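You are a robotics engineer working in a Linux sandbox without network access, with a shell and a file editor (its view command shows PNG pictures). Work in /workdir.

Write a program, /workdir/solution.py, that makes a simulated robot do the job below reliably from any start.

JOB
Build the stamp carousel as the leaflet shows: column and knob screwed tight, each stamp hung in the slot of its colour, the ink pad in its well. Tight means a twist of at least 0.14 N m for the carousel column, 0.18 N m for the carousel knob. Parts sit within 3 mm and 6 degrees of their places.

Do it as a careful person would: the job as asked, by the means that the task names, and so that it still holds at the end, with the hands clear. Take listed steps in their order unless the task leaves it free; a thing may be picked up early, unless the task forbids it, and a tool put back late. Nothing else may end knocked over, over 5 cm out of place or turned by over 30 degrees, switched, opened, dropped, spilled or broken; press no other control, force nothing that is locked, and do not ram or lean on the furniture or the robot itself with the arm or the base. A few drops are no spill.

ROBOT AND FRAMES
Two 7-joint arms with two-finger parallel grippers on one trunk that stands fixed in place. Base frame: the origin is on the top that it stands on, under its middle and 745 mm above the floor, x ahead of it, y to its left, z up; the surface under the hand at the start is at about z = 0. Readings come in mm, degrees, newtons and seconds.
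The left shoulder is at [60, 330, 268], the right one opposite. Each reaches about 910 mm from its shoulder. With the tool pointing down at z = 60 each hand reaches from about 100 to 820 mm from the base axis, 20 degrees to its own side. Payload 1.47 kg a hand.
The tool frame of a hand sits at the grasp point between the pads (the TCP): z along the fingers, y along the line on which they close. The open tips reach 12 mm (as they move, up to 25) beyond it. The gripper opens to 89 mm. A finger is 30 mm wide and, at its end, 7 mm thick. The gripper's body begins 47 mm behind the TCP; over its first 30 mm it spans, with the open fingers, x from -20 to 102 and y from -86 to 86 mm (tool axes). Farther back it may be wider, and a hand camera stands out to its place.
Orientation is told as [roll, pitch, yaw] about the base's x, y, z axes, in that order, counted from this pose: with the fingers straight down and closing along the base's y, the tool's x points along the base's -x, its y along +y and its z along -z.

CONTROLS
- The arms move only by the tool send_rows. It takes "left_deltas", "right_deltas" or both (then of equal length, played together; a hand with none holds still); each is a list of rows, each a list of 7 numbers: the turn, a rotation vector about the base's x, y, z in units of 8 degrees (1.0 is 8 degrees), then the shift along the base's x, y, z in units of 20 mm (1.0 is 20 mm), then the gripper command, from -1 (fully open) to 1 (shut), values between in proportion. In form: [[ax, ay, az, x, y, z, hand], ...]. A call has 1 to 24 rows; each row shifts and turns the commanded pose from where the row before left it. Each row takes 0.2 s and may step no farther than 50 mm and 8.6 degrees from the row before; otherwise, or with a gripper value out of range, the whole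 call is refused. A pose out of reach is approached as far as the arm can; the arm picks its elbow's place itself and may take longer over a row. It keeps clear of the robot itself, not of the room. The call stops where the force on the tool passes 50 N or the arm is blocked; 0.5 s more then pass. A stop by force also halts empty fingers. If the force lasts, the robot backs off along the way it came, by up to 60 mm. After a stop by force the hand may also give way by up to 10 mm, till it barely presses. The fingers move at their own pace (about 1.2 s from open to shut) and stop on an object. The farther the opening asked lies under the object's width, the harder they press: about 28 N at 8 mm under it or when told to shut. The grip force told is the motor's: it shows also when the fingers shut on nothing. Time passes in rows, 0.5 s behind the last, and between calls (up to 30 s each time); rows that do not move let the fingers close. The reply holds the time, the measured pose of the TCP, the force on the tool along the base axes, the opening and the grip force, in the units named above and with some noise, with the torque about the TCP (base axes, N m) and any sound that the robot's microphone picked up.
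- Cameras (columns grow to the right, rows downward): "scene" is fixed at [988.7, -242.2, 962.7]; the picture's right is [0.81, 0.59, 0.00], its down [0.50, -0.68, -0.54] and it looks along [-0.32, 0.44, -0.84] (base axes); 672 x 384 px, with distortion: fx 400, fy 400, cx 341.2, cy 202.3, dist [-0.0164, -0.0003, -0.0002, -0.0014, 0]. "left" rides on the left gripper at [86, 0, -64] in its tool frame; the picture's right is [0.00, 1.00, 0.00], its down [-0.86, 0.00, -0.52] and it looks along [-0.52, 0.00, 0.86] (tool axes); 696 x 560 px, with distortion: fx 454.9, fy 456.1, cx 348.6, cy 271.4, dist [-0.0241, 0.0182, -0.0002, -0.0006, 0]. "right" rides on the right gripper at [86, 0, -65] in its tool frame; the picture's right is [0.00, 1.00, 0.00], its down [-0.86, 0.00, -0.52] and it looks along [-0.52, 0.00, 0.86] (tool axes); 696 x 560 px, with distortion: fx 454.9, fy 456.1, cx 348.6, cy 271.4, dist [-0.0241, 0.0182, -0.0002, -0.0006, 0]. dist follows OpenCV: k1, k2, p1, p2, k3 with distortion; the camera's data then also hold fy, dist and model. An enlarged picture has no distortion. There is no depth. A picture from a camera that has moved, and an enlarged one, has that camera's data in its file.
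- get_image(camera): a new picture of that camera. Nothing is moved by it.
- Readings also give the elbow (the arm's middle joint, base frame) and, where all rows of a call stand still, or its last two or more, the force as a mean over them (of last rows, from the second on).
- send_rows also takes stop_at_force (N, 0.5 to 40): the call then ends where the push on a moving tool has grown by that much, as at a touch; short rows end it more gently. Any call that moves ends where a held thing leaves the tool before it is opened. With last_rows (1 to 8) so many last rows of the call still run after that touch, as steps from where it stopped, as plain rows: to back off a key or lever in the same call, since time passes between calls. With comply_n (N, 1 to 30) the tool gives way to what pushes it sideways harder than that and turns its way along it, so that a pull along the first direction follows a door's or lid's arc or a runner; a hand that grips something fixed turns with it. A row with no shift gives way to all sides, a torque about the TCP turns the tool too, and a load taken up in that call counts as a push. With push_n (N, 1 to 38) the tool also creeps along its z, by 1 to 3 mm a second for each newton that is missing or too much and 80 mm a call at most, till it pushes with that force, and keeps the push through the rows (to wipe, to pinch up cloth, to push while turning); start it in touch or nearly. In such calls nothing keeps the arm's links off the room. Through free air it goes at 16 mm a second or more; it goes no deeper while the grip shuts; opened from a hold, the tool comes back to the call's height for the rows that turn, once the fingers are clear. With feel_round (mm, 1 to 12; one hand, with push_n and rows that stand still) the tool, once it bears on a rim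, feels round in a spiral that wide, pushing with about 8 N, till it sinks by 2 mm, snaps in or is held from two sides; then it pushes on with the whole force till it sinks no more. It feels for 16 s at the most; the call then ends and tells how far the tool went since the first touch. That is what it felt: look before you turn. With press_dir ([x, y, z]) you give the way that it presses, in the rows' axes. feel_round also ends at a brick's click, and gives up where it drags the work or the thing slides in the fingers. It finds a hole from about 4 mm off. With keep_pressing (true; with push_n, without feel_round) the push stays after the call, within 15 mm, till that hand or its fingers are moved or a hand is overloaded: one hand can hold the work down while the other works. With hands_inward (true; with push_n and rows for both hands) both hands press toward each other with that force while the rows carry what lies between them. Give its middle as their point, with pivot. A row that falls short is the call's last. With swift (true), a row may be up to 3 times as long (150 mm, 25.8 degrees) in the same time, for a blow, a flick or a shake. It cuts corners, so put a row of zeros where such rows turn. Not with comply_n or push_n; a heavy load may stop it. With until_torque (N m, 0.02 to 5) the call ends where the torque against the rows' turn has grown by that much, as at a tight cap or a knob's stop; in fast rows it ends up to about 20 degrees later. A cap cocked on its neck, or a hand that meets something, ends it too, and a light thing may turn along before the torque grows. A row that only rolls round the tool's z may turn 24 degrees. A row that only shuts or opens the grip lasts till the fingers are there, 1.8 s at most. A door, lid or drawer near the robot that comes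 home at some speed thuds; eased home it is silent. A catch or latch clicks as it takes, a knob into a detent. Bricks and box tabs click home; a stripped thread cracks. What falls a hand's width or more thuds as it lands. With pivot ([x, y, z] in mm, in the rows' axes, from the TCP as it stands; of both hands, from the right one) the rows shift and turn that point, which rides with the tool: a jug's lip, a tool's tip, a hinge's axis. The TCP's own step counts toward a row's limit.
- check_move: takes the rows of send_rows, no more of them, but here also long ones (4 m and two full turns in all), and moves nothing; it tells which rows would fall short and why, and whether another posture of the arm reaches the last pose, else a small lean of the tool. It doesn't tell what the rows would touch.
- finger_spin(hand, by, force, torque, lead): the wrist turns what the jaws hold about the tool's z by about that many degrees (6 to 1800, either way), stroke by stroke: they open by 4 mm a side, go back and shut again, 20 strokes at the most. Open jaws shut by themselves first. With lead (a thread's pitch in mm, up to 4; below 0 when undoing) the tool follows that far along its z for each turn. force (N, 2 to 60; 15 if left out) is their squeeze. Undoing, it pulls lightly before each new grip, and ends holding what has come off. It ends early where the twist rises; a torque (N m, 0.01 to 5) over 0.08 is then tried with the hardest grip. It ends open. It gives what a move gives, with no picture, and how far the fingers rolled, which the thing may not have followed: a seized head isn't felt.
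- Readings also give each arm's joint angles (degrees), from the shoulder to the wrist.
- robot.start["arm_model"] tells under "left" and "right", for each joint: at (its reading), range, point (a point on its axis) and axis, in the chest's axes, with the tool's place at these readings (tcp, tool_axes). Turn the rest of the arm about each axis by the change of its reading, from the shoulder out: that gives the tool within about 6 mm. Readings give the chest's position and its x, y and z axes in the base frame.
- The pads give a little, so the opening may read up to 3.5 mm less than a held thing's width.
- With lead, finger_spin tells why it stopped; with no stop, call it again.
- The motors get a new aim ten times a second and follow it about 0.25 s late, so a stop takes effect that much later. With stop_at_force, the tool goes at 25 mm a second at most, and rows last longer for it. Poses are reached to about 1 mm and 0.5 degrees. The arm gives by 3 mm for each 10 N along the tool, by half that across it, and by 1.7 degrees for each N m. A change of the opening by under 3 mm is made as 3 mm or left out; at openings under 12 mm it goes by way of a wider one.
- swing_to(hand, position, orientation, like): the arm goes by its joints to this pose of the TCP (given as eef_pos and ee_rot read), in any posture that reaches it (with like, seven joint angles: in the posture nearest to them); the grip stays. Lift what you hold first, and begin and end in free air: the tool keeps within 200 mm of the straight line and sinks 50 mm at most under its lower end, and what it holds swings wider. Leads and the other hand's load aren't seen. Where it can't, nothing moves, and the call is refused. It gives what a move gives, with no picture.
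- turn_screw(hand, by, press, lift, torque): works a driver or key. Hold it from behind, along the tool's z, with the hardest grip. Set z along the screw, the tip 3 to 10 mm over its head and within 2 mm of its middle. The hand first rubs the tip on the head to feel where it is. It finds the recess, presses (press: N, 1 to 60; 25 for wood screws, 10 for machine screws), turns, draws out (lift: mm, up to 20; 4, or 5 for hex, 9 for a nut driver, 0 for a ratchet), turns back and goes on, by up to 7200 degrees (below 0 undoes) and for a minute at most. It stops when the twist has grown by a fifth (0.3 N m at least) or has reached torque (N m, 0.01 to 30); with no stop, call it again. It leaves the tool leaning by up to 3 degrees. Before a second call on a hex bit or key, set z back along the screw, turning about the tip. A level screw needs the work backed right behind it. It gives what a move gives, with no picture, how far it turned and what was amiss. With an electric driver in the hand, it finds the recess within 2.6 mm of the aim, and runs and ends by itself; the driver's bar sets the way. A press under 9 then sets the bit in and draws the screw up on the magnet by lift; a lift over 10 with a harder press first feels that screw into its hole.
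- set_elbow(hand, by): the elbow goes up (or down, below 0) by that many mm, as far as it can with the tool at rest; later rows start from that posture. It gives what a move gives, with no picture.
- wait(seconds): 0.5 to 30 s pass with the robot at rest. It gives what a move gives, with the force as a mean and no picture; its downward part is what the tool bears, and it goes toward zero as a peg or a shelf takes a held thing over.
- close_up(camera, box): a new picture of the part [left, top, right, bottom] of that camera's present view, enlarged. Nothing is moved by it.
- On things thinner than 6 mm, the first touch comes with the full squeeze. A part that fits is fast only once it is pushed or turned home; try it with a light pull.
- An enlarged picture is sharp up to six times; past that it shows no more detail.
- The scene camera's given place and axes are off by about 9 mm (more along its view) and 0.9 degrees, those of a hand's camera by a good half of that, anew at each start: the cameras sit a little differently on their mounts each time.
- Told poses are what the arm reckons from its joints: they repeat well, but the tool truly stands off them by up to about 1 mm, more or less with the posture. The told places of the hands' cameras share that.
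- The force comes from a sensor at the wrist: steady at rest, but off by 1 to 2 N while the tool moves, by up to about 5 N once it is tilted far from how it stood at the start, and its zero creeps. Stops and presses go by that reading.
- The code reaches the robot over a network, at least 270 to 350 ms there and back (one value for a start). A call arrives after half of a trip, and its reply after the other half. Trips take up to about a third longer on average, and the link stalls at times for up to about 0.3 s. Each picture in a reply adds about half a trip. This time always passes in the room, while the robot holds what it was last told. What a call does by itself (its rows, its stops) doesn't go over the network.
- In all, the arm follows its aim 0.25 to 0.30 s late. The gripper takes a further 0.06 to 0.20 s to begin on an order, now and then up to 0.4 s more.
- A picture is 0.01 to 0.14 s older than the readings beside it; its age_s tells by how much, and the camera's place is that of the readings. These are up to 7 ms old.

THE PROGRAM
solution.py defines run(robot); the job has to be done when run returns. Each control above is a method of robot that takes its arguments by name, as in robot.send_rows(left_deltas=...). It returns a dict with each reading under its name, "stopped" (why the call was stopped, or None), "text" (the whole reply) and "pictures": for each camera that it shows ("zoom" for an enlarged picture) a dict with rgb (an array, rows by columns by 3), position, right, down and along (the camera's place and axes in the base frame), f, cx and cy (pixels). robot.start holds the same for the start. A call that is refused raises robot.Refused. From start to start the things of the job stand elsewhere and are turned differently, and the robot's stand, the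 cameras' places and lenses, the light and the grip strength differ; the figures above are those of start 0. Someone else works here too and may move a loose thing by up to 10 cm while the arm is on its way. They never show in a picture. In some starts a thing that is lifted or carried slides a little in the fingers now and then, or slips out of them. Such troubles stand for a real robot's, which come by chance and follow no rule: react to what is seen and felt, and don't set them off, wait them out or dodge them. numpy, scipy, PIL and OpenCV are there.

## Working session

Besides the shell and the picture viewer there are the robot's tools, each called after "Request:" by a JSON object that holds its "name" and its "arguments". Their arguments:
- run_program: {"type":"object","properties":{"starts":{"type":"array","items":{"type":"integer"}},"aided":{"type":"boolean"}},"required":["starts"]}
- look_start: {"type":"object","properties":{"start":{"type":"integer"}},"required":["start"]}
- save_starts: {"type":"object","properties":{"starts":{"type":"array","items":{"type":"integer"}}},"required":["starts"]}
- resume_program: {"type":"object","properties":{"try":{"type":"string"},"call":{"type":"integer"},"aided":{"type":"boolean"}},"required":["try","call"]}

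Start 0 reads:
time: 0.0
left_eef_pos: [439.1, 429.8, 283.8]
left_ee_rot: [0.1, -0.1, 0.0]
left_wrist_force: [0.0, 0.0, 0.0]
left_moment: [0.0, 0.0, 0.0]
left_opening: 88.7
left_grip_force: 0.0
left_joint angles: [-38.7, -18.0, 21.0, 124.8, 6.6, 72.1, 159.4]
left_elbow: [36.9, 287.9, 562.1]
right_eef_pos: [505.4, -44.1, 349.7]
right_ee_rot: [-0.1, 0.0, 0.0]
right_wrist_force: [0.0, 0.0, 0.0]
right_moment: [0.0, 0.0, 0.0]
right_opening: 88.7
right_grip_force: 0.1
right_joint angles: [12.0, 11.6, 24.1, 83.8, -4.7, 85.7, -144.0]
right_elbow: [159.1, -286.9, 546.1]
chest position: [-0.1, 0.2, 268.0]
chest axes: [[1.0, 0.0, 0.0], [0.0, 1.0, 0.0], [0.0, 0.0, 1.0]]
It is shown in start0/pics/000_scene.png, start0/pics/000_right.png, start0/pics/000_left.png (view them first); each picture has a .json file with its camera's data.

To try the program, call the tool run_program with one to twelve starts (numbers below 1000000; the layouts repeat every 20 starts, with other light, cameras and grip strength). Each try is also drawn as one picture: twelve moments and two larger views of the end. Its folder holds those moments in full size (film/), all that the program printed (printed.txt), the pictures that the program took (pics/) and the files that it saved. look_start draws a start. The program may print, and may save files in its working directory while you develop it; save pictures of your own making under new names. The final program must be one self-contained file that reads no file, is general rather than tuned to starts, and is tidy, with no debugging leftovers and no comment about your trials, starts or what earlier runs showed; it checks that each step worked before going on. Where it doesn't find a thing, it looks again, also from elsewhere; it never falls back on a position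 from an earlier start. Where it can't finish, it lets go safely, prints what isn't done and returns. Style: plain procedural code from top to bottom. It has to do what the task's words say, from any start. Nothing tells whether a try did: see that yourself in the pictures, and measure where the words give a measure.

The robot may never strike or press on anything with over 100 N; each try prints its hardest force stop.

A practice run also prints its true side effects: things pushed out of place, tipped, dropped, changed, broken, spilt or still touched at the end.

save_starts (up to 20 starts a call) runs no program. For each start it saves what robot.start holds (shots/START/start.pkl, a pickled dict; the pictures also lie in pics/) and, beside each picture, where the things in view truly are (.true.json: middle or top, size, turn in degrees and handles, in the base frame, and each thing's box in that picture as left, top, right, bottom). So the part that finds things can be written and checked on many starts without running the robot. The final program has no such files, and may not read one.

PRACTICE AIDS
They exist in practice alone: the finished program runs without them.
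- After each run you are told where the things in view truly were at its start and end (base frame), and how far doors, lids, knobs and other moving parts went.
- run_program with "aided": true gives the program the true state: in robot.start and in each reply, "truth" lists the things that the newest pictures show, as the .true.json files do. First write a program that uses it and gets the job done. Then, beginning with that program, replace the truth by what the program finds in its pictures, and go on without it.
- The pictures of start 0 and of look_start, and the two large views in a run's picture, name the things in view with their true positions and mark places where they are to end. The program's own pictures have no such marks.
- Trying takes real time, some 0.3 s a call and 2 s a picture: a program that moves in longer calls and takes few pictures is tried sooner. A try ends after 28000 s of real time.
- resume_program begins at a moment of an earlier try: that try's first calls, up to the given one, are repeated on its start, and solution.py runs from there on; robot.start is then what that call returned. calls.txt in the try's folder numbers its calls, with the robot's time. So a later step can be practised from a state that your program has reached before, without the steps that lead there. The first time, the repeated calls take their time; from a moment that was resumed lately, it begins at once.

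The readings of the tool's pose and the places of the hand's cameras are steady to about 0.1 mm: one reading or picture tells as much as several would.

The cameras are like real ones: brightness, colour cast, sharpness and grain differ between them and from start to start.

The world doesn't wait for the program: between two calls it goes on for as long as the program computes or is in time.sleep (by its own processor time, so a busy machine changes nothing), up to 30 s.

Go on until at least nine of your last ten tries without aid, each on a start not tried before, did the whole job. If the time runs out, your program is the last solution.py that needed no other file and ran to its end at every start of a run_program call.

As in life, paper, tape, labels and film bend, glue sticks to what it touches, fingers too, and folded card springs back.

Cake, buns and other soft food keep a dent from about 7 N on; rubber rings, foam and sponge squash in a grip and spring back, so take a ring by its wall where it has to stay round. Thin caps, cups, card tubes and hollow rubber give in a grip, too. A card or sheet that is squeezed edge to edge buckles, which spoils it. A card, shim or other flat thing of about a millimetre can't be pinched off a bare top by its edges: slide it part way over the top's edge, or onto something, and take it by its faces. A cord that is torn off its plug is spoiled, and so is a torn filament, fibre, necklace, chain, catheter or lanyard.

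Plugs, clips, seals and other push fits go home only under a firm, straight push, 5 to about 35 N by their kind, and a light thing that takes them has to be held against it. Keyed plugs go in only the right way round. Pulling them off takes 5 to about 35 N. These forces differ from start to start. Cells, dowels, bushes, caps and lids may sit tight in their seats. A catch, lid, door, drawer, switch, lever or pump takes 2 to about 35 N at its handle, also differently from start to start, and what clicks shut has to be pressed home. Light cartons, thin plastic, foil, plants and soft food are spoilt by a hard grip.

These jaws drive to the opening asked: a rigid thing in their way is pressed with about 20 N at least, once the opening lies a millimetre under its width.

```bash
cd /workdir; ls -laR . | head -60; cat start0/pics/*.json; nproc; free -g; python3 -c "import cv2, scipy, numpy, PIL; print(cv2.__version__, scipy.__version__, numpy.__version__, PIL.__version__)"; python3 --version
```

```text
.:
total 16
drwxr-xr-x  4 agent agent 4096 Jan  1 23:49 .
drwxr-xr-x 22 root  root  4096 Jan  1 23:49 ..
drwxr-xr-x  2 agent agent 4096 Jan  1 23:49 pics
drwxr-xr-x  3 agent agent 4096 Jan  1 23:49 start0

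./pics:
total 8
drwxr-xr-x 2 agent agent 4096 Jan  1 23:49 .
drwxr-xr-x 4 agent agent 4096 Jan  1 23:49 ..

./start0:
total 12
drwxr-xr-x 3 agent agent 4096 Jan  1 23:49 .
drwxr-xr-x 4 agent agent 4096 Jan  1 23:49 ..
drwxr-xr-x 2 agent agent 4096 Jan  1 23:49 pics

./start0/pics:
total 1396
drwxr-xr-x 2 agent agent   4096 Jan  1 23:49 .
drwxr-xr-x 3 agent agent   4096 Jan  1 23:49 ..
-rw-r--r-- 1 agent agent    273 Jan  1  1970 000_left.json
-rw-r--r-- 1 agent agent 484188 Jan  1  1970 000_left.png
-rw-r--r-- 1 agent agent    270 Jan  1  1970 000_right.json
-rw-r--r-- 1 agent agent 462840 Jan  1  1970 000_right.png
-rw-r--r-- 1 agent agent    275 Jan  1  1970 000_scene.json
-rw-r--r-- 1 agent agent 456359 Jan  1  1970 000_scene.png
{"position": [352.9, 430.2, 347.4], "right": [-0.0006, 1.0, 0.0022], "down": [0.8549, -0.0006, 0.5187], "along": [0.5187, 0.0021, -0.8549], "f": 454.9, "cx": 348.6, "cy": 271.4, "fy": 456.1, "dist": [-0.0241, 0.0182, -0.0002, -0.0006, 0], "model": "radial", "age_s": 0.044}{"position": [419.6, -43.3, 414.3], "right": [0.0002, 1.0, 0.0001], "down": [0.8556, -0.0002, 0.5178], "along": [0.5178, -0.0, -0.8556], "f": 454.9, "cx": 348.6, "cy": 271.4, "fy": 456.1, "dist": [-0.0241, 0.0182, -0.0002, -0.0006, 0], "model": "radial", "age_s": 0.032}{"position": [988.7, -242.2, 962.7], "right": [0.8057, 0.5923, 0.0], "down": [0.498, -0.6774, -0.5414], "along": [-0.3207, 0.4362, -0.8408], "f": 400.0, "cx": 341.2, "cy": 202.3, "fy": 400.0, "dist": [-0.0164, -0.0003, -0.0002, -0.0014, 0], "model": "radial", "age_s": 0.043}2
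               total        used        free      shared  buff/cache   available
Mem:               3           0           3           0           0           3
Swap:              0           0           0
4.12.0 1.16.1 2.3.5 12.3.0
Python 3.13.15
```

View /workdir/start0/pics/000_scene.png

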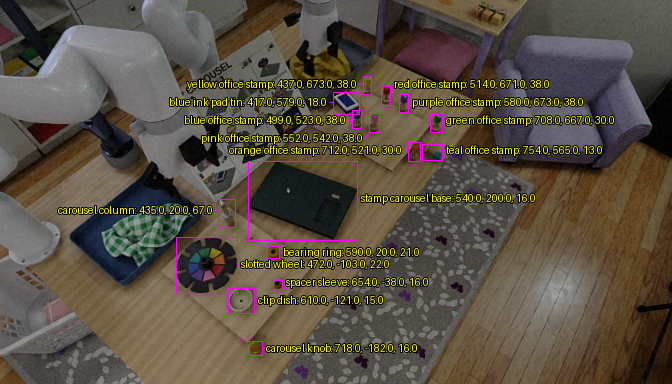

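View /workdir/start0/pics/000_right.png

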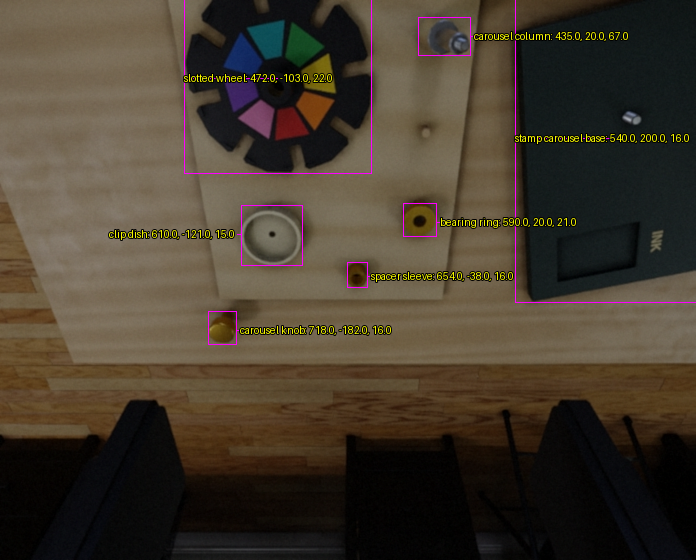

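View /workdir/start0/pics/000_left.png

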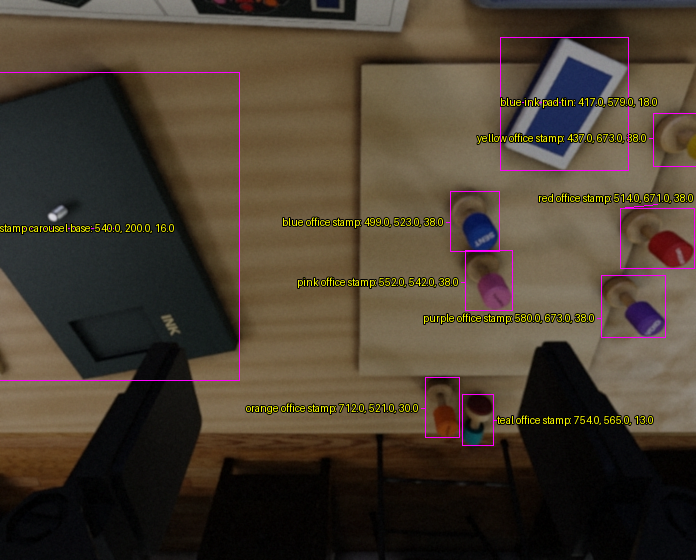

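Request:
{"name": "save_starts", "arguments": {"starts": [0,1,2,3,4,5,6,7,8,9,10,11,12,13,14,15,16,17,18,19]}}

```text
shots/0: start.pkl, pics/000_scene.true.json, pics/000_right.true.json, pics/000_left.true.json
shots/1: start.pkl, pics/000_scene.true.json, pics/000_right.true.json, pics/000_left.true.json
shots/2: start.pkl, pics/000_scene.true.json, pics/000_right.true.json, pics/000_left.true.json
shots/3: start.pkl, pics/000_scene.true.json, pics/000_right.true.json, pics/000_left.true.json
shots/4: start.pkl, pics/000_scene.true.json, pics/000_right.true.json, pics/000_left.true.json
shots/5: start.pkl, pics/000_scene.true.json, pics/000_right.true.json, pics/000_left.true.json
shots/6: start.pkl, pics/000_scene.true.json, pics/000_right.true.json, pics/000_left.true.json
shots/7: start.pkl, pics/000_scene.true.json, pics/000_right.true.json, pics/000_left.true.json
shots/8: start.pkl, pics/000_scene.true.json, pics/000_right.true.json, pics/000_left.true.json
shots/9: start.pkl, pics/000_scene.true.json, pics/000_right.true.json, pics/000_left.true.json
shots/10: start.pkl, pics/000_scene.true.json, pics/000_right.true.json, pics/000_left.true.json
shots/11: start.pkl, pics/000_scene.true.json, pics/000_right.true.json, pics/000_left.true.json
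shots/12: start.pkl, pics/000_scene.true.json, pics/000_right.true.json, pics/000_left.true.json
shots/13: start.pkl, pics/000_scene.true.json, pics/000_right.true.json, pics/000_left.true.json
shots/14: start.pkl, pics/000_scene.true.json, pics/000_right.true.json, pics/000_left.true.json
shots/15: start.pkl, pics/000_scene.true.json, pics/000_right.true.json, pics/000_left.true.json
shots/16: start.pkl, pics/000_scene.true.json, pics/000_right.true.json, pics/000_left.true.json
shots/17: start.pkl, pics/000_scene.true.json, pics/000_right.true.json, pics/000_left.true.json
shots/18: start.pkl, pics/000_scene.true.json, pics/000_right.true.json, pics/000_left.true.json
shots/19: start.pkl, pics/000_scene.true.json, pics/000_right.true.json, pics/000_left.true.json
```

```bash
cd /workdir; ls shots/0 shots/0/pics; cat shots/0/pics/000_scene.true.json; echo; python3 -c "
import pickle
d=pickle.load(open('shots/0/start.pkl','rb'))
for k,v in d.items():
    if k=='pictures':
        for c,p in v.items():
            print(c,{a:(b if a!='rgb' else b.shape) for a,b in p.items()})
    else: print(k,repr(v))
"
```

```text
shots/0:
pics
start.pkl

shots/0/pics:
000_left.json
000_left.png
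000_left.true.json
000_right.json
000_right.png
000_right.true.json
000_scene.json
000_scene.png
000_scene.true.json
{"time_s": 0.0, "things": [{"name": "stamp carousel base", "centre": [540.0, 200.0, 16.0], "size": [260.0, 170.0, 32.0], "yaw": 14.0, "tilt": 0, "foot_top_z": [0.0, 32.0], "box": [248, 161, 357, 240]}, {"name": "bearing ring", "centre": [590.0, 20.0, 21.0], "size": [30.0, 30.0, 8.0], "yaw": 0.0, "tilt": 0, "foot_top_z": [17.0, 25.0], "box": [267, 246, 279, 258]}, {"name": "red office stamp", "centre": [514.0, 671.0, 38.0], "size": [28.0, 28.0, 60.0], "yaw": 34.0, "tilt": 0, "foot_top_z": [8.0, 68.0], "box": [381, 86, 390, 105]}, {"name": "orange office stamp", "centre": [712.0, 521.0, 30.0], "size": [28.0, 28.0, 60.0], "yaw": -7.0, "tilt": 0, "foot_top_z": [0.0, 60.0], "box": [408, 142, 420, 161]}, {"name": "yellow office stamp", "centre": [437.0, 673.0, 38.0], "size": [28.0, 28.0, 60.0], "yaw": -40.0, "tilt": 0, "foot_top_z": [8.0, 68.0], "box": [363, 76, 371, 94]}, {"name": "green office stamp", "centre": [708.0, 667.0, 30.0], "size": [28.0, 28.0, 60.0], "yaw": -165.0, "tilt": 0, "foot_top_z": [0.0, 60.0], "box": [430, 114, 442, 132]}, {"name": "teal office stamp", "centre": [754.0, 565.0, 13.0], "size": [28.0, 28.0, 60.0], "yaw": -73.0, "tilt": 94, "foot_top_z": [-6.0, 31.0], "box": [422, 144, 442, 160]}, {"name": "blue office stamp", "centre": [499.0, 523.0, 38.0], "size": [28.0, 28.0, 60.0], "yaw": -56.0, "tilt": 0, "foot_top_z": [8.0, 68.0], "box": [352, 110, 361, 128]}, {"name": "purple office stamp", "centre": [580.0, 673.0, 38.0], "size": [28.0, 28.0, 60.0], "yaw": 159.0, "tilt": 0, "foot_top_z": [8.0, 68.0], "box": [399, 94, 408, 112]}, {"name": "pink office stamp", "centre": [552.0, 542.0, 38.0], "size": [28.0, 28.0, 60.0], "yaw": 40.0, "tilt":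 0, "foot_top_z": [8.0, 68.0], "box": [369, 113, 379, 132]}, {"name": "slotted wheel", "centre": [472.0, -103.0, 22.0], "size": [150.0, 150.0, 28.0], "yaw": 100.0, "tilt": 0, "foot_top_z": [8.0, 36.0], "box": [176, 237, 237, 293]}, {"name": "spacer sleeve", "centre": [654.0, -38.0, 16.0], "size": [20.0, 20.0, 16.0], "yaw": -65.0, "tilt": 0, "foot_top_z": [8.0, 24.0], "box": [273, 280, 282, 289]}, {"name": "clip dish", "centre": [610.0, -121.0, 15.0], "size": [58.0, 58.0, 14.0], "yaw": 68.0, "tilt": 0, "foot_top_z": [8.0, 22.0], "box": [228, 288, 254, 313]}, {"name": "blue ink pad tin", "centre": [417.0, 579.0, 18.0], "size": [51.0, 77.0, 20.0], "yaw": -110.0, "tilt": 0, "foot_top_z": [8.0, 28.0], "box": [333, 92, 359, 114]}, {"name": "carousel column", "centre": [435.0, 20.0, 67.0], "size": [22.0, 22.0, 119.0], "yaw": 0.0, "tilt": 0, "foot_top_z": [8.0, 127.0], "box": [219, 199, 235, 227]}, {"name": "carousel knob", "centre": [718.0, -182.0, 16.0], "size": [28.0, 28.0, 32.0], "yaw": 54.0, "tilt": 0, "foot_top_z": [0.0, 32.0], "box": [249, 341, 262, 355]}]}
stopped None
text 'time: 0.0\nleft_eef_pos: [439.1, 429.8, 283.8]\nleft_ee_rot: [0.1, -0.1, 0.0]\nleft_wrist_force: [0.0, 0.0, 0.0]\nleft_moment: [0.0, 0.0, 0.0]\nleft_opening: 88.7\nleft_grip_force: 0.0\nleft_joint angles: [-38.7, -18.0, 21.0, 124.8, 6.6, 72.1, 159.4]\nleft_elbow: [36.9, 287.9, 562.1]\nright_eef_pos: [505.4, -44.1, 349.7]\nright_ee_rot: [-0.1, 0.0, 0.0]\nright_wrist_force: [0.0, 0.0, 0.0]\nright_moment: [0.0, 0.0, 0.0]\nright_opening: 88.7\nright_grip_force: 0.1\nright_joint angles: [12.0, 11.6, 24.1, 83.8, -4.7, 85.7, -144.0]\nright_elbow: [159.1, -286.9, 546.1]\nchest position: [-0.1, 0.2, 268.0]\nchest axes: [[1.0, 0.0, 0.0], [0.0, 1.0, 0.0], [0.0, 0.0, 1.0]]'
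time 0.0
left_eef_pos [439.1, 429.8, 283.8]
left_ee_rot [0.1, -0.1, 0.0]
left_wrist_force [0.0, 0.0, 0.0]
left_moment [0.0, 0.0, 0.0]
left_opening 88.7
left_grip_force 0.0
left_joint angles [-38.7, -18.0, 21.0, 124.8, 6.6, 72.1, 159.4]
left_elbow [36.9, 287.9, 562.1]
right_eef_pos [505.4, -44.1, 349.7]
right_ee_rot [-0.1, 0.0, 0.0]
right_wrist_force [0.0, 0.0, 0.0]
right_moment [0.0, 0.0, 0.0]
right_opening 88.7
right_grip_force 0.1
right_joint angles [12.0, 11.6, 24.1, 83.8, -4.7, 85.7, -144.0]
right_elbow [159.1, -286.9, 546.1]
chest position [-0.1, 0.2, 268.0]
chest axes [[1.0, 0.0, 0.0], [0.0, 1.0, 0.0], [0.0, 0.0, 1.0]]
scene {'position': array([ 988.7, -242.2,  962.7]), 'right': array([0.8057, 0.5923, 0.    ]), 'down': array([ 0.498 , -0.6774, -0.5414]), 'along': array([-0.3207,  0.4362, -0.8408]), 'f': 400.0, 'cx': 341.2, 'cy': 202.3, 'fy': 400.0, 'dist': array([-0.0164, -0.0003, -0.0002, -0.0014,  0.    ]), 'model': 'radial', 'age_s': 0.043, 'rgb': (384, 672, 3)}
right {'position': array([419.6, -43.3, 414.3]), 'right': array([2.e-04, 1.e+00, 1.e-04]), 'down': array([ 8.556e-01, -2.000e-04,  5.178e-01]), 'along': array([ 0.5178, -0.    , -0.8556]), 'f': 454.9, 'cx': 348.6, 'cy': 271.4, 'fy': 456.1, 'dist': array([-0.0241,  0.0182, -0.0002, -0.0006,  0.    ]), 'model': 'radial', 'age_s': 0.032, 'rgb': (560, 696, 3)}
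left {'position': array([352.9, 430.2, 347.4]), 'right': array([-6.0e-04,  1.0e+00,  2.2e-03]), 'down': array([ 8.549e-01, -6.000e-04,  5.187e-01]), 'along': array([ 0.5187,  0.0021, -0.8549]), 'f': 454.9, 'cx': 348.6, 'cy': 271.4, 'fy': 456.1, 'dist': array([-0.0241,  0.0182, -0.0002, -0.0006,  0.    ]), 'model': 'radial', 'age_s': 0.044, 'rgb': (560, 696, 3)}
arm_model {'left': {'at': [-38.66, -18.02, 21.02, 124.8, 6.64, 72.13, 159.37], 'range': [[-175.0, 175.0], [-116.0, 118.0], [-175.0, 175.0], [-3.0, 181.0], [-175.0, 175.0], [-95.0, 178.0], [-175.0, 175.0]], 'point': [[60.0, 330.0, 0.0], [60.0, 330.0, 0.0], [-10.8, 273.4, 278.7], [37.4, 287.8, 293.8], [367.8, 402.6, 262.5], [367.8, 402.6, 262.5], [439.0, 429.5, 165.6]], 'axis': [[0.0, 0.0, -1.0], [-0.6247, 0.7809, 0.0], [0.2415, 0.1932, -0.951], [-0.3168, 0.942, 0.1109], [-0.891, -0.3357, 0.3056], [-0.3523, 0.9359, 0.0008], [-0.0009, -0.0012, 1.0]], 'slides': [False, False, False, False, False, False, False], 'tcp': [439.1, 429.7, 15.8], 'tool_axes': [[-1.0, 0.0, -0.0009], [0.0, 1.0, 0.0012], [0.0009, 0.0012, -1.0]]}, 'right': {'at': [11.96, 11.55, 24.06, 83.77, -4.73, 85.72, -144.02], 'range': [[-175.0, 175.0], [-116.0, 118.0], [-175.0, 175.0], [-3.0, 181.0], [-175.0, 175.0], [-95.0, 178.0], [-175.0, 175.0]], 'point': [[60.0, -330.0, 0.0], [60.0, -330.0, 0.0], [117.4, -317.8, 287.1], [158.9, -287.2, 277.5], [443.9, -88.4, 328.7], [443.9, -88.4, 328.7], [505.4, -43.9, 231.6]], 'axis': [[0.0, 0.0, 1.0], [-0.2072, 0.9783, 0.0], [0.1959, 0.0415, 0.9797], [-0.58, 0.8105, 0.0816], [0.8073, 0.5853, -0.0754], [-0.587, 0.8096, -0.0007], [-0.0003, -0.001, -1.0]], 'slides': [False, False, False, False, False, False, False], 'tcp': [505.3, -44.1, 81.8], 'tool_axes': [[-1.0, 0.0006, 0.0003], [0.0006, 1.0, -0.001], [-0.0003, -0.001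, -1.0]]}}
```

```bash
cd /workdir; python3 -c "
import json,pickle
for s in range(20):
    t=json.load(open(f'shots/{s}/pics/000_scene.true.json'))
    d=pickle.load(open(f'shots/{s}/start.pkl','rb'))
    print('---',s,d['left_eef_pos'],d['right_eef_pos'],d['pictures']['scene']['position'],d['pictures']['scene']['f'],d['pictures']['left']['f'],d['chest position'])
    for x in t['things']:
        print('  ',x['name'][:22].ljust(22),x['centre'],x['size'],x['yaw'],x['tilt'],x['foot_top_z'])
" | head -200
```

```text
--- 0 [439.1, 429.8, 283.8] [505.4, -44.1, 349.7] [ 988.7 -242.2  962.7] 400.0 454.9 [-0.1, 0.2, 268.0]
   stamp carousel base    [540.0, 200.0, 16.0] [260.0, 170.0, 32.0] 14.0 0 [0.0, 32.0]
   bearing ring           [590.0, 20.0, 21.0] [30.0, 30.0, 8.0] 0.0 0 [17.0, 25.0]
   red office stamp       [514.0, 671.0, 38.0] [28.0, 28.0, 60.0] 34.0 0 [8.0, 68.0]
   orange office stamp    [712.0, 521.0, 30.0] [28.0, 28.0, 60.0] -7.0 0 [0.0, 60.0]
   yellow office stamp    [437.0, 673.0, 38.0] [28.0, 28.0, 60.0] -40.0 0 [8.0, 68.0]
   green office stamp     [708.0, 667.0, 30.0] [28.0, 28.0, 60.0] -165.0 0 [0.0, 60.0]
   teal office stamp      [754.0, 565.0, 13.0] [28.0, 28.0, 60.0] -73.0 94 [-6.0, 31.0]
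   blue office stamp      [499.0, 523.0, 38.0] [28.0, 28.0, 60.0] -56.0 0 [8.0, 68.0]
   purple office stamp    [580.0, 673.0, 38.0] [28.0, 28.0, 60.0] 159.0 0 [8.0, 68.0]
   pink office stamp      [552.0, 542.0, 38.0] [28.0, 28.0, 60.0] 40.0 0 [8.0, 68.0]
   slotted wheel          [472.0, -103.0, 22.0] [150.0, 150.0, 28.0] 100.0 0 [8.0, 36.0]
   spacer sleeve          [654.0, -38.0, 16.0] [20.0, 20.0, 16.0] -65.0 0 [8.0, 24.0]
   clip dish              [610.0, -121.0, 15.0] [58.0, 58.0, 14.0] 68.0 0 [8.0, 22.0]
   blue ink pad tin       [417.0, 579.0, 18.0] [51.0, 77.0, 20.0] -110.0 0 [8.0, 28.0]
   carousel column        [435.0, 20.0, 67.0] [22.0, 22.0, 119.0] 0.0 0 [8.0, 127.0]
   carousel knob          [718.0, -182.0, 16.0] [28.0, 28.0, 32.0] 54.0 0 [0.0, 32.0]
--- 1 [401.0, 500.7, 319.4] [491.6, 15.4, 277.8] [ 946.2 -225.1 1006.5] 399.6 454.9 [-0.2, 0.0, 267.9]
   stamp carousel base    [551.0, 239.0, 16.0] [260.0, 170.0, 32.0] -112.0 0 [0.0, 32.0]
   bearing ring           [590.0, 20.0, 21.0] [30.0, 30.0, 8.0] 0.0 0 [17.0, 25.0]
   red office stamp       [647.0, 710.0, 30.0] [28.0, 28.0, 60.0] -154.0 0 [0.0, 60.0]
   orange office stamp    [580.0, 534.0, 38.0] [28.0, 28.0, 60.0] 9.0 0 [8.0, 68.0]
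   yellow office stamp    [546.0, 467.0, 38.0] [28.0, 28.0, 60.0] 179.0 0 [8.0, 68.0]
   green office stamp     [648.0, 546.0, 38.0] [28.0, 28.0, 60.0] -55.0 0 [8.0, 68.0]
   teal office stamp      [442.0, 528.0, 38.0] [28.0, 28.0, 60.0] -84.0 0 [8.0, 68.0]
   blue office stamp      [558.0, 732.0, 13.0] [28.0, 28.0, 60.0] 1.0 94 [-6.0, 31.0]
   purple office stamp    [591.0, 611.0, 38.0] [28.0, 28.0, 60.0] 78.0 0 [8.0, 68.0]
   pink office stamp      [744.0, 573.0, 13.0] [28.0, 28.0, 60.0] 106.0 94 [-6.0, 31.0]
   slotted wheel          [484.0, -109.0, 22.0] [150.0, 150.0, 28.0] 15.0 0 [8.0, 36.0]
   spacer sleeve          [510.0, 20.0, 16.0] [20.0, 20.0, 16.0] 0.0 0 [8.0, 24.0]
   clip dish              [657.0, -47.0, 15.0] [58.0, 58.0, 14.0] -173.0 0 [8.0, 22.0]
   blue ink pad tin       [426.0, 652.0, 18.0] [51.0, 77.0, 20.0] 153.0 0 [8.0, 28.0]
   carousel column        [435.0, 20.0, 67.0] [22.0, 22.0, 119.0] 0.0 0 [8.0, 127.0]
   carousel knob          [715.0, -147.0, 16.0] [28.0, 28.0, 32.0] -106.0 0 [0.0, 32.0]
--- 2 [380.1, 515.8, 295.6] [462.8, 11.7, 322.3] [1389.3 -583.   909.1] 524.2 454.9 [0.1, -0.1, 268.2]
   stamp carousel base    [553.0, 268.0, 16.0] [260.0, 170.0, 32.0] 10.0 0 [0.0, 32.0]
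   bearing ring           [590.0, 20.0, 21.0] [30.0, 30.0, 8.0] 0.0 0 [17.0, 25.0]
   red office stamp       [577.0, 532.0, 38.0] [28.0, 28.0, 60.0] -155.0 0 [8.0, 68.0]
   orange office stamp    [705.0, 608.0, 30.0] [28.0, 28.0, 60.0] 177.0 0 [0.0, 60.0]
   yellow office stamp    [749.0, 525.0, 13.0] [28.0, 28.0, 60.0] -89.0 94 [-9.0, 34.0]
   green office stamp     [437.0, 592.0, 38.0] [28.0, 28.0, 60.0] -56.0 0 [8.0, 68.0]
   teal office stamp      [451.0, 466.0, 38.0] [28.0, 28.0, 60.0] 59.0 0 [8.0, 68.0]
   blue office stamp      [584.0, 483.0, 38.0] [28.0, 28.0, 60.0] -172.0 0 [8.0, 68.0]
   purple office stamp    [603.0, 726.0, 13.0] [28.0, 28.0, 60.0] -167.0 94 [-6.0, 31.0]
   pink office stamp      [711.0, 690.0, 30.0] [28.0, 28.0, 60.0] -21.0 0 [0.0, 60.0]
   slotted wheel          [472.0, -103.0, 22.0] [150.0, 150.0, 28.0] 100.0 0 [8.0, 36.0]
   spacer sleeve          [587.0, -223.0, 8.0] [20.0, 20.0, 16.0] 64.0 0 [0.0, 16.0]
   clip dish              [701.0, -114.0, 13.0] [58.0, 58.0, 14.0] -167.0 12 [-1.0, 27.0]
   blue ink pad tin       [487.0, 672.0, 18.0] [51.0, 77.0, 20.0] 110.0 0 [8.0, 28.0]
   carousel column        [435.0, 20.0, 67.0] [22.0, 22.0, 119.0] 0.0 0 [8.0, 127.0]
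   carousel knob          [603.0, -101.0, 24.0] [28.0, 28.0, 32.0] -169.0 0 [8.0, 40.0]
--- 3 [375.9, 505.2, 345.4] [386.4, 62.7, 282.6] [ 822.8 1134.5  676.7] 418.9 454.9 [-0.1, -0.0, 268.1]
   stamp carousel base    [599.0, 270.0, 16.0] [260.0, 170.0, 32.0] -81.0 0 [0.0, 32.0]
   bearing ring           [574.0, 25.0, 21.0] [30.0, 30.0, 8.0] 6.0 0 [17.0, 25.0]
   red office stamp       [564.0, 706.0, 30.0] [28.0, 28.0, 60.0] -142.0 0 [0.0, 60.0]
   orange office stamp    [629.0, 722.0, 13.0] [28.0, 28.0, 60.0] 1.0 94 [-6.0, 31.0]
   yellow office stamp    [631.0, 627.0, 38.0] [28.0, 28.0, 60.0] -118.0 0 [8.0, 68.0]
   green office stamp     [710.0, 658.0, 30.0] [28.0, 28.0, 60.0] -120.0 0 [0.0, 60.0]
   teal office stamp      [474.0, 731.0, 13.0] [28.0, 28.0, 60.0] -173.0 94 [-9.0, 34.0]
   blue office stamp      [521.0, 493.0, 38.0] [28.0, 28.0, 60.0] -139.0 0 [8.0, 68.0]
   purple office stamp    [487.0, 595.0, 38.0] [28.0, 28.0, 60.0] 119.0 0 [8.0, 68.0]
   pink office stamp      [628.0, 513.0, 38.0] [28.0, 28.0, 60.0] -140.0 0 [8.0, 68.0]
   slotted wheel          [482.0, -195.0, 22.0] [150.0, 150.0, 28.0] -149.0 6 [-2.0, 46.0]
   spacer sleeve          [495.0, 17.0, 16.0] [20.0, 20.0, 16.0] 6.0 0 [8.0, 24.0]
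   clip dish              [671.0, -143.0, 15.0] [58.0, 58.0, 14.0] 101.0 0 [8.0, 22.0]
   blue ink pad tin       [413.0, 587.0, 18.0] [51.0, 77.0, 20.0] 173.0 0 [8.0, 28.0]
   carousel column        [420.0, 9.0, 67.0] [22.0, 22.0, 119.0] 6.0 0 [8.0, 127.0]
   carousel knob          [678.0, -63.0, 24.0] [28.0, 28.0, 32.0] 22.0 0 [8.0, 40.0]
--- 4 [207.6, 702.0, 264.2] [459.2, 55.8, 264.3] [ 959.6 -272.7  977.8] 348.3 454.9 [-0.1, -0.0, 268.0]
   stamp carousel base    [595.0, 227.0, 16.0] [260.0, 170.0, 32.0] -93.0 0 [0.0, 32.0]
   bearing ring           [590.0, 20.0, 21.0] [30.0, 30.0, 8.0] 0.0 0 [17.0, 25.0]
   red office stamp       [537.0, 714.0, 30.0] [28.0, 28.0, 60.0] -34.0 0 [0.0, 60.0]
   orange office stamp    [421.0, 469.0, 38.0] [28.0, 28.0, 60.0] 17.0 0 [8.0, 68.0]
   yellow office stamp    [674.0, 649.0, 38.0] [28.0, 28.0, 60.0] -101.0 0 [8.0, 68.0]
   green office stamp     [484.0, 486.0, 38.0] [28.0, 28.0, 60.0] 90.0 0 [8.0, 68.0]
   teal office stamp      [584.0, 556.0, 38.0] [28.0, 28.0, 60.0] -173.0 0 [8.0, 68.0]
   blue office stamp      [745.0, 481.0, 13.0] [28.0, 28.0, 60.0] 93.0 94 [-9.0, 34.0]
   purple office stamp    [639.0, 508.0, 38.0] [28.0, 28.0, 60.0] -9.0 0 [8.0, 68.0]
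   pink office stamp      [422.0, 646.0, 38.0] [28.0, 28.0, 60.0] 178.0 0 [8.0, 68.0]
   slotted wheel          [491.0, -135.0, 22.0] [150.0, 150.0, 28.0] -12.0 0 [8.0, 36.0]
   spacer sleeve          [426.0, -17.0, 16.0] [20.0, 20.0, 16.0] 72.0 0 [8.0, 24.0]
   clip dish              [651.0, -71.0, 15.0] [58.0, 58.0, 14.0] 72.0 0 [8.0, 22.0]
   blue ink pad tin       [408.0, 549.0, 18.0] [51.0, 77.0, 20.0] -9.0 0 [8.0, 28.0]
   carousel column        [435.0, 20.0, 67.0] [22.0, 22.0, 119.0] 0.0 0 [8.0, 127.0]
   carousel knob          [684.0, -242.0, 16.0] [28.0, 28.0, 32.0] -42.0 180 [0.0, 32.0]
--- 5 [408.9, 493.8, 264.0] [458.9, 59.4, 243.6] [1050.1 -207.3 1017.7] 360.4 454.9 [0.1, 0.1, 268.0]
   stamp carousel base    [512.0, 271.0, 16.0] [260.0, 170.0, 32.0] -105.0 0 [0.0, 32.0]
   bearing ring           [590.0, 20.0, 21.0] [30.0, 30.0, 8.0] 0.0 0 [17.0, 25.0]
   red office stamp       [712.0, 626.0, 30.0] [28.0, 28.0, 60.0] -52.0 0 [0.0, 60.0]
   orange office stamp    [539.0, 735.0, 13.0] [28.0, 28.0, 60.0] 6.0 94 [-9.0, 34.0]
   yellow office stamp    [744.0, 570.0, 13.0] [28.0, 28.0, 60.0] -105.0 94 [-6.0, 31.0]
   green office stamp     [483.0, 647.0, 38.0] [28.0, 28.0, 60.0] -99.0 0 [8.0, 68.0]
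   teal office stamp      [598.0, 712.0, 30.0] [28.0, 28.0, 60.0] 10.0 0 [0.0, 60.0]
   blue office stamp      [470.0, 475.0, 38.0] [28.0, 28.0, 60.0] -64.0 0 [8.0, 68.0]
   purple office stamp    [416.0, 658.0, 38.0] [28.0, 28.0, 60.0] 138.0 0 [8.0, 68.0]
   pink office stamp      [598.0, 503.0, 38.0] [28.0, 28.0, 60.0] 128.0 0 [8.0, 68.0]
   slotted wheel          [492.0, -186.0, 22.0] [150.0, 150.0, 28.0] 84.0 6 [-1.0, 45.0]
   spacer sleeve          [631.0, -43.0, 16.0] [20.0, 20.0, 16.0] 42.0 0 [8.0, 24.0]
   clip dish              [709.0, -149.0, 12.0] [58.0, 58.0, 14.0] 29.0 10 [-2.0, 26.0]
   blue ink pad tin       [480.0, 555.0, 18.0] [51.0, 77.0, 20.0] -164.0 0 [8.0, 28.0]
   carousel column        [435.0, 20.0, 67.0] [22.0, 22.0, 119.0] 0.0 0 [8.0, 127.0]
   carousel knob          [718.0, -59.0, 16.0] [28.0, 28.0, 32.0] 40.0 0 [0.0, 32.0]
--- 6 [358.2, 530.9, 319.3] [457.3, 72.4, 248.4] [1253.8 -279.4  746.8] 486.7 454.9 [-0.1, -0.0, 268.2]
   stamp carousel base    [555.0, 242.0, 16.0] [260.0, 170.0, 32.0] -87.0 0 [0.0, 32.0]
   bearing ring           [590.0, 20.0, 21.0] [30.0, 30.0, 8.0] 0.0 0 [17.0, 25.0]
   red office stamp       [750.0, 477.0, 13.0] [28.0, 28.0, 60.0] 71.0 94 [-6.0, 31.0]
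   orange office stamp    [696.0, 712.0, 30.0] [28.0, 28.0, 60.0] -167.0 0 [0.0, 60.0]
   yellow office stamp    [530.0, 712.0, 30.0] [28.0, 28.0, 60.0] 25.0 0 [0.0, 60.0]
   green office stamp     [711.0, 660.0, 30.0] [28.0, 28.0, 60.0] -67.0 0 [0.0, 60.0]
   teal office stamp      [505.0, 608.0, 38.0] [28.0, 28.0, 60.0] 48.0 0 [8.0, 68.0]
   blue office stamp      [439.0, 532.0, 38.0] [28.0, 28.0, 60.0] -62.0 0 [8.0, 68.0]
   purple office stamp    [681.0, 554.0, 38.0] [28.0, 28.0, 60.0] -140.0 0 [8.0, 68.0]
   pink office stamp      [556.0, 644.0, 38.0] [28.0, 28.0, 60.0] 104.0 0 [8.0, 68.0]
   slotted wheel          [472.0, -103.0, 22.0] [150.0, 150.0, 28.0] 100.0 0 [8.0, 36.0]
   spacer sleeve          [634.0, 9.0, 16.0] [20.0, 20.0, 16.0] -34.0 0 [8.0, 24.0]
   clip dish              [660.0, -129.0, 15.0] [58.0, 58.0, 14.0] 173.0 0 [8.0, 22.0]
   blue ink pad tin       [581.0, 466.0, 18.0] [51.0, 77.0, 20.0] -171.0 0 [8.0, 28.0]
   carousel column        [435.0, 20.0, 67.0] [22.0, 22.0, 119.0] 0.0 0 [8.0, 127.0]
   carousel knob          [592.0, -59.0, 24.0] [28.0, 28.0, 32.0] -94.0 0 [8.0, 40.0]
--- 7 [399.7, 470.0, 331.6] [462.8, -13.1, 310.7] [1207.7 -534.9 1122.1] 524.2 454.9 [0.2, -0.1, 268.1]
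   stamp carousel base    [536.0, 253.0, 16.0] [260.0, 170.0, 32.0] -132.0 0 [0.0, 32.0]
   bearing ring           [590.0, 20.0, 21.0] [30.0, 30.0, 8.0] 0.0 0 [17.0, 25.0]
   red office stamp       [714.0, 686.0, 30.0] [28.0, 28.0, 60.0] -68.0 0 [0.0, 60.0]
   orange office stamp    [710.0, 520.0, 30.0] [28.0, 28.0, 60.0] -51.0 0 [0.0, 60.0]
   yellow office stamp    [424.0, 545.0, 38.0] [28.0, 28.0, 60.0] 7.0 0 [8.0, 68.0]
   green office stamp     [509.0, 638.0, 38.0] [28.0, 28.0, 60.0] -156.0 0 [8.0, 68.0]
   teal office stamp      [628.0, 581.0, 38.0] [28.0, 28.0, 60.0] 155.0 0 [8.0, 68.0]
   blue office stamp      [407.0, 626.0, 38.0] [28.0, 28.0, 60.0] -115.0 0 [8.0, 68.0]
   purple office stamp    [678.0, 594.0, 38.0] [28.0, 28.0, 60.0] 170.0 0 [8.0, 68.0]
   pink office stamp      [602.0, 665.0, 38.0] [28.0, 28.0, 60.0] 122.0 0 [8.0, 68.0]
   slotted wheel          [503.0, -153.0, 22.0] [150.0, 150.0, 28.0] 175.0 0 [8.0, 36.0]
   spacer sleeve          [710.0, -12.0, 8.0] [20.0, 20.0, 16.0] 157.0 0 [0.0, 16.0]
   clip dish              [644.0, -204.0, 12.0] [58.0, 58.0, 14.0] -4.0 10 [0.0, 24.0]
   blue ink pad tin       [445.0, 484.0, 18.0] [51.0, 77.0, 20.0] -101.0 0 [8.0, 28.0]
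   carousel column        [435.0, 20.0, 67.0] [22.0, 22.0, 119.0] 0.0 0 [8.0, 127.0]
   carousel knob          [632.0, -74.0, 24.0] [28.0, 28.0, 32.0] 0.0 0 [8.0, 40.0]
--- 8 [364.4, 520.2, 352.4] [489.9, 54.0, 271.3] [1056.5  701.3 1002.3] 470.4 454.9 [-0.2, 0.0, 268.0]
   stamp carousel base    [615.0, 214.0, 16.0] [260.0, 170.0, 32.0] -15.0 0 [0.0, 32.0]
   bearing ring           [590.0, 20.0, 21.0] [30.0, 30.0, 8.0] 0.0 0 [17.0, 25.0]
   red office stamp       [512.0, 626.0, 38.0] [28.0, 28.0, 60.0] -95.0 0 [8.0, 68.0]
   orange office stamp    [626.0, 599.0, 38.0] [28.0, 28.0, 60.0] -144.0 0 [8.0, 68.0]
   yellow office stamp    [427.0, 490.0, 38.0] [28.0, 28.0, 60.0] 14.0 0 [8.0, 68.0]
   green office stamp     [636.0, 536.0, 38.0] [28.0, 28.0, 60.0] -115.0 0 [8.0, 68.0]
   teal office stamp      [412.0, 543.0, 38.0] [28.0, 28.0, 60.0] 1.0 0 [8.0, 68.0]
   blue office stamp      [520.0, 544.0, 38.0] [28.0, 28.0, 60.0] -133.0 0 [8.0, 68.0]
   purple office stamp    [733.0, 504.0, 13.0] [28.0, 28.0, 60.0] 102.0 94 [-6.0, 31.0]
   pink office stamp      [528.0, 746.0, 13.0] [28.0, 28.0, 60.0] -10.0 94 [-6.0, 31.0]
   slotted wheel          [475.0, -176.0, 22.0] [150.0, 150.0, 28.0] -97.0 0 [8.0, 36.0]
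   spacer sleeve          [638.0, -29.0, 16.0] [20.0, 20.0, 16.0] 72.0 0 [8.0, 24.0]
   clip dish              [629.0, -86.0, 15.0] [58.0, 58.0, 14.0] 91.0 0 [8.0, 22.0]
   blue ink pad tin       [718.0, 633.0, 14.0] [51.0, 77.0, 20.0] -164.0 7 [0.0, 29.0]
   carousel column        [435.0, 20.0, 67.0] [22.0, 22.0, 119.0] 0.0 0 [8.0, 127.0]
   carousel knob          [686.0, -69.0, 24.0] [28.0, 28.0, 32.0] 5.0 0 [8.0, 40.0]
--- 9 [359.3, 441.0, 327.6] [461.8, 28.4, 280.2] [1164.9 -524.3 1232.4] 514.1 454.9 [0.1, 0.0, 268.0]
   stamp carousel base    [563.0, 257.0, 16.0] [260.0, 170.0, 32.0] 77.0 0 [0.0, 32.0]
   bearing ring           [590.0, 20.0, 21.0] [30.0, 30.0, 8.0] 0.0 0 [17.0, 25.0]
   red office stamp       [531.0, 561.0, 38.0] [28.0, 28.0, 60.0] 55.0 0 [8.0, 68.0]
   orange office stamp    [492.0, 617.0, 38.0] [28.0, 28.0, 60.0] 97.0 0 [8.0, 68.0]
   yellow office stamp    [405.0, 645.0, 38.0] [28.0, 28.0, 60.0] 166.0 0 [8.0, 68.0]
   green office stamp     [639.0, 528.0, 38.0] [28.0, 28.0, 60.0] 36.0 0 [8.0, 68.0]
   teal office stamp      [694.0, 715.0, 30.0] [28.0, 28.0, 60.0] -137.0 0 [0.0, 60.0]
   blue office stamp      [713.0, 605.0, 30.0] [28.0, 28.0, 60.0] 144.0 0 [0.0, 60.0]
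   purple office stamp    [456.0, 510.0, 38.0] [28.0, 28.0, 60.0] 147.0 0 [8.0, 68.0]
   pink office stamp      [393.0, 487.0, 38.0] [28.0, 28.0, 60.0] 67.0 0 [8.0, 68.0]
   slotted wheel          [475.0, -174.0, 22.0] [150.0, 150.0, 28.0] -156.0 0 [8.0, 36.0]
   spacer sleeve          [557.0, -27.0, 16.0] [20.0, 20.0, 16.0] -164.0 0 [8.0, 24.0]
   clip dish              [713.0, -196.0, 11.0] [58.0, 58.0, 14.0] 176.0 9 [-2.0, 24.0]
   blue ink pad tin       [506.0, 698.0, 15.0] [51.0, 77.0, 20.0] 22.0 7 [0.0, 31.0]
   carousel column        [435.0, 20.0, 67.0] [22.0, 22.0, 119.0] 0.0 0 [8.0, 127.0]
   carousel knob          [619.0, -91.0, 24.0] [28.0, 28.0, 32.0] 21.0 0 [8.0, 40.0]
--- 10 [407.2, 494.3, 275.3] [387.5, 56.3, 343.1] [ 963.6 -793.9  961.7] 524.2 454.9 [-0.0, 0.2, 267.8]
   stamp carousel base    [589.0, 253.0, 16.0] [260.0, 170.0, 32.0] 179.0 0 [0.0, 32.0]
   bearing ring           [578.0, 23.0, 21.0] [30.0, 30.0, 8.0] 3.0 0 [17.0, 25.0]
   red office stamp       [582.0, 581.0, 38.0] [28.0, 28.0, 60.0] 158.0 0 [8.0, 68.0]
   orange office stamp    [490.0, 508.0, 38.0] [28.0, 28.0, 60.0] -105.0 0 [8.0, 68.0]
   yellow office stamp    [362.0, 543.0, 30.0] [28.0, 28.0, 60.0] -137.0 47 [-5.0, 64.0]
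   green office stamp     [345.0, 480.0, 13.0] [28.0, 28.0, 60.0] -81.0 94 [-9.0, 34.0]
   teal office stamp      [749.0, 553.0, 13.0] [28.0, 28.0, 60.0] 94.0 94 [-6.0, 31.0]
   blue office stamp      [714.0, 691.0, 30.0] [28.0, 28.0, 60.0] -35.0 0 [0.0, 60.0]
   purple office stamp    [601.0, 695.0, 30.0] [28.0, 28.0, 60.0] -178.0 0 [0.0, 60.0]
   pink office stamp      [426.0, 645.0, 38.0] [28.0, 28.0, 60.0] 11.0 0 [8.0, 68.0]
   slotted wheel          [505.0, -132.0, 22.0] [150.0, 150.0, 28.0] -66.0 0 [8.0, 36.0]
   spacer sleeve          [632.0, 3.0, 16.0] [20.0, 20.0, 16.0] -149.0 0 [8.0, 24.0]
   clip dish              [707.0, -152.0, 12.0] [58.0, 58.0, 14.0] 68.0 10 [-2.0, 25.0]
   blue ink pad tin       [507.0, 686.0, 16.0] [51.0, 77.0, 20.0] -170.0 9 [0.0, 33.0]
   carousel column        [423.0, 16.0, 67.0] [22.0, 22.0, 119.0] 3.0 0 [8.0, 127.0]
   carousel knob          [668.0, -48.0, 24.0] [28.0, 28.0, 32.0] 139.0 0 [8.0, 40.0]
--- 11 [437.0, 444.8, 321.3] [462.5, 3.2, 299.4] [919.1 903.  927. ] 379.2 454.9 [0.1, -0.1, 268.0]
   stamp carousel base    [596.0, 206.0, 16.0] [260.0, 170.0, 32.0] -166.0 0 [0.0, 32.0]
   bearing ring           [590.0, 20.0, 21.0] [30.0, 30.0, 8.0] 0.0 0 [17.0, 25.0]
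   red office stamp       [576.0, 503.0, 38.0] [28.0, 28.0, 60.0] 27.0 0 [8.0, 68.0]
   orange office stamp    [749.0, 573.0, 13.0] [28.0, 28.0, 60.0] 106.0 94 [-6.0, 31.0]
   yellow office stamp    [547.0, 713.0, 30.0] [28.0, 28.0, 60.0] -31.0 0 [0.0, 60.0]
   green office stamp     [513.0, 573.0, 38.0] [28.0, 28.0, 60.0] -26.0 0 [8.0, 68.0]
   teal office stamp      [401.0, 473.0, 38.0] [28.0, 28.0, 60.0] 9.0 0 [8.0, 68.0]
   blue office stamp      [452.0, 528.0, 38.0] [28.0, 28.0, 60.0] -124.0 0 [8.0, 68.0]
   purple office stamp    [587.0, 599.0, 38.0] [28.0, 28.0, 60.0] -50.0 0 [8.0, 68.0]
   pink office stamp      [523.0, 644.0, 38.0] [28.0, 28.0, 60.0] -78.0 0 [8.0, 68.0]
   slotted wheel          [477.0, -181.0, 22.0] [150.0, 150.0, 28.0] -62.0 0 [8.0, 36.0]
   spacer sleeve          [510.0, 20.0, 16.0] [20.0, 20.0, 16.0] 0.0 0 [8.0, 24.0]Exception ignored on flushing sys.stdout:
BrokenPipeError: [Errno 32] Broken pipe
```

```bash
cd /workdir; mkdir -p v; python3 -c "
import pickle,numpy as np
from PIL import Image
for k in range(0,20,6):
    im=Image.new('RGB',(672*2,384*3))
    for i in range(6):
        if k+i>=20: break
        d=pickle.load(open(f'shots/{k+i}/start.pkl','rb'))
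        im.paste(Image.fromarray(d['pictures']['scene']['rgb']),((i%2)*672,(i//2)*384))
    im.save(f'v/scene{k}.png')
"
```

```text
(no output)
```

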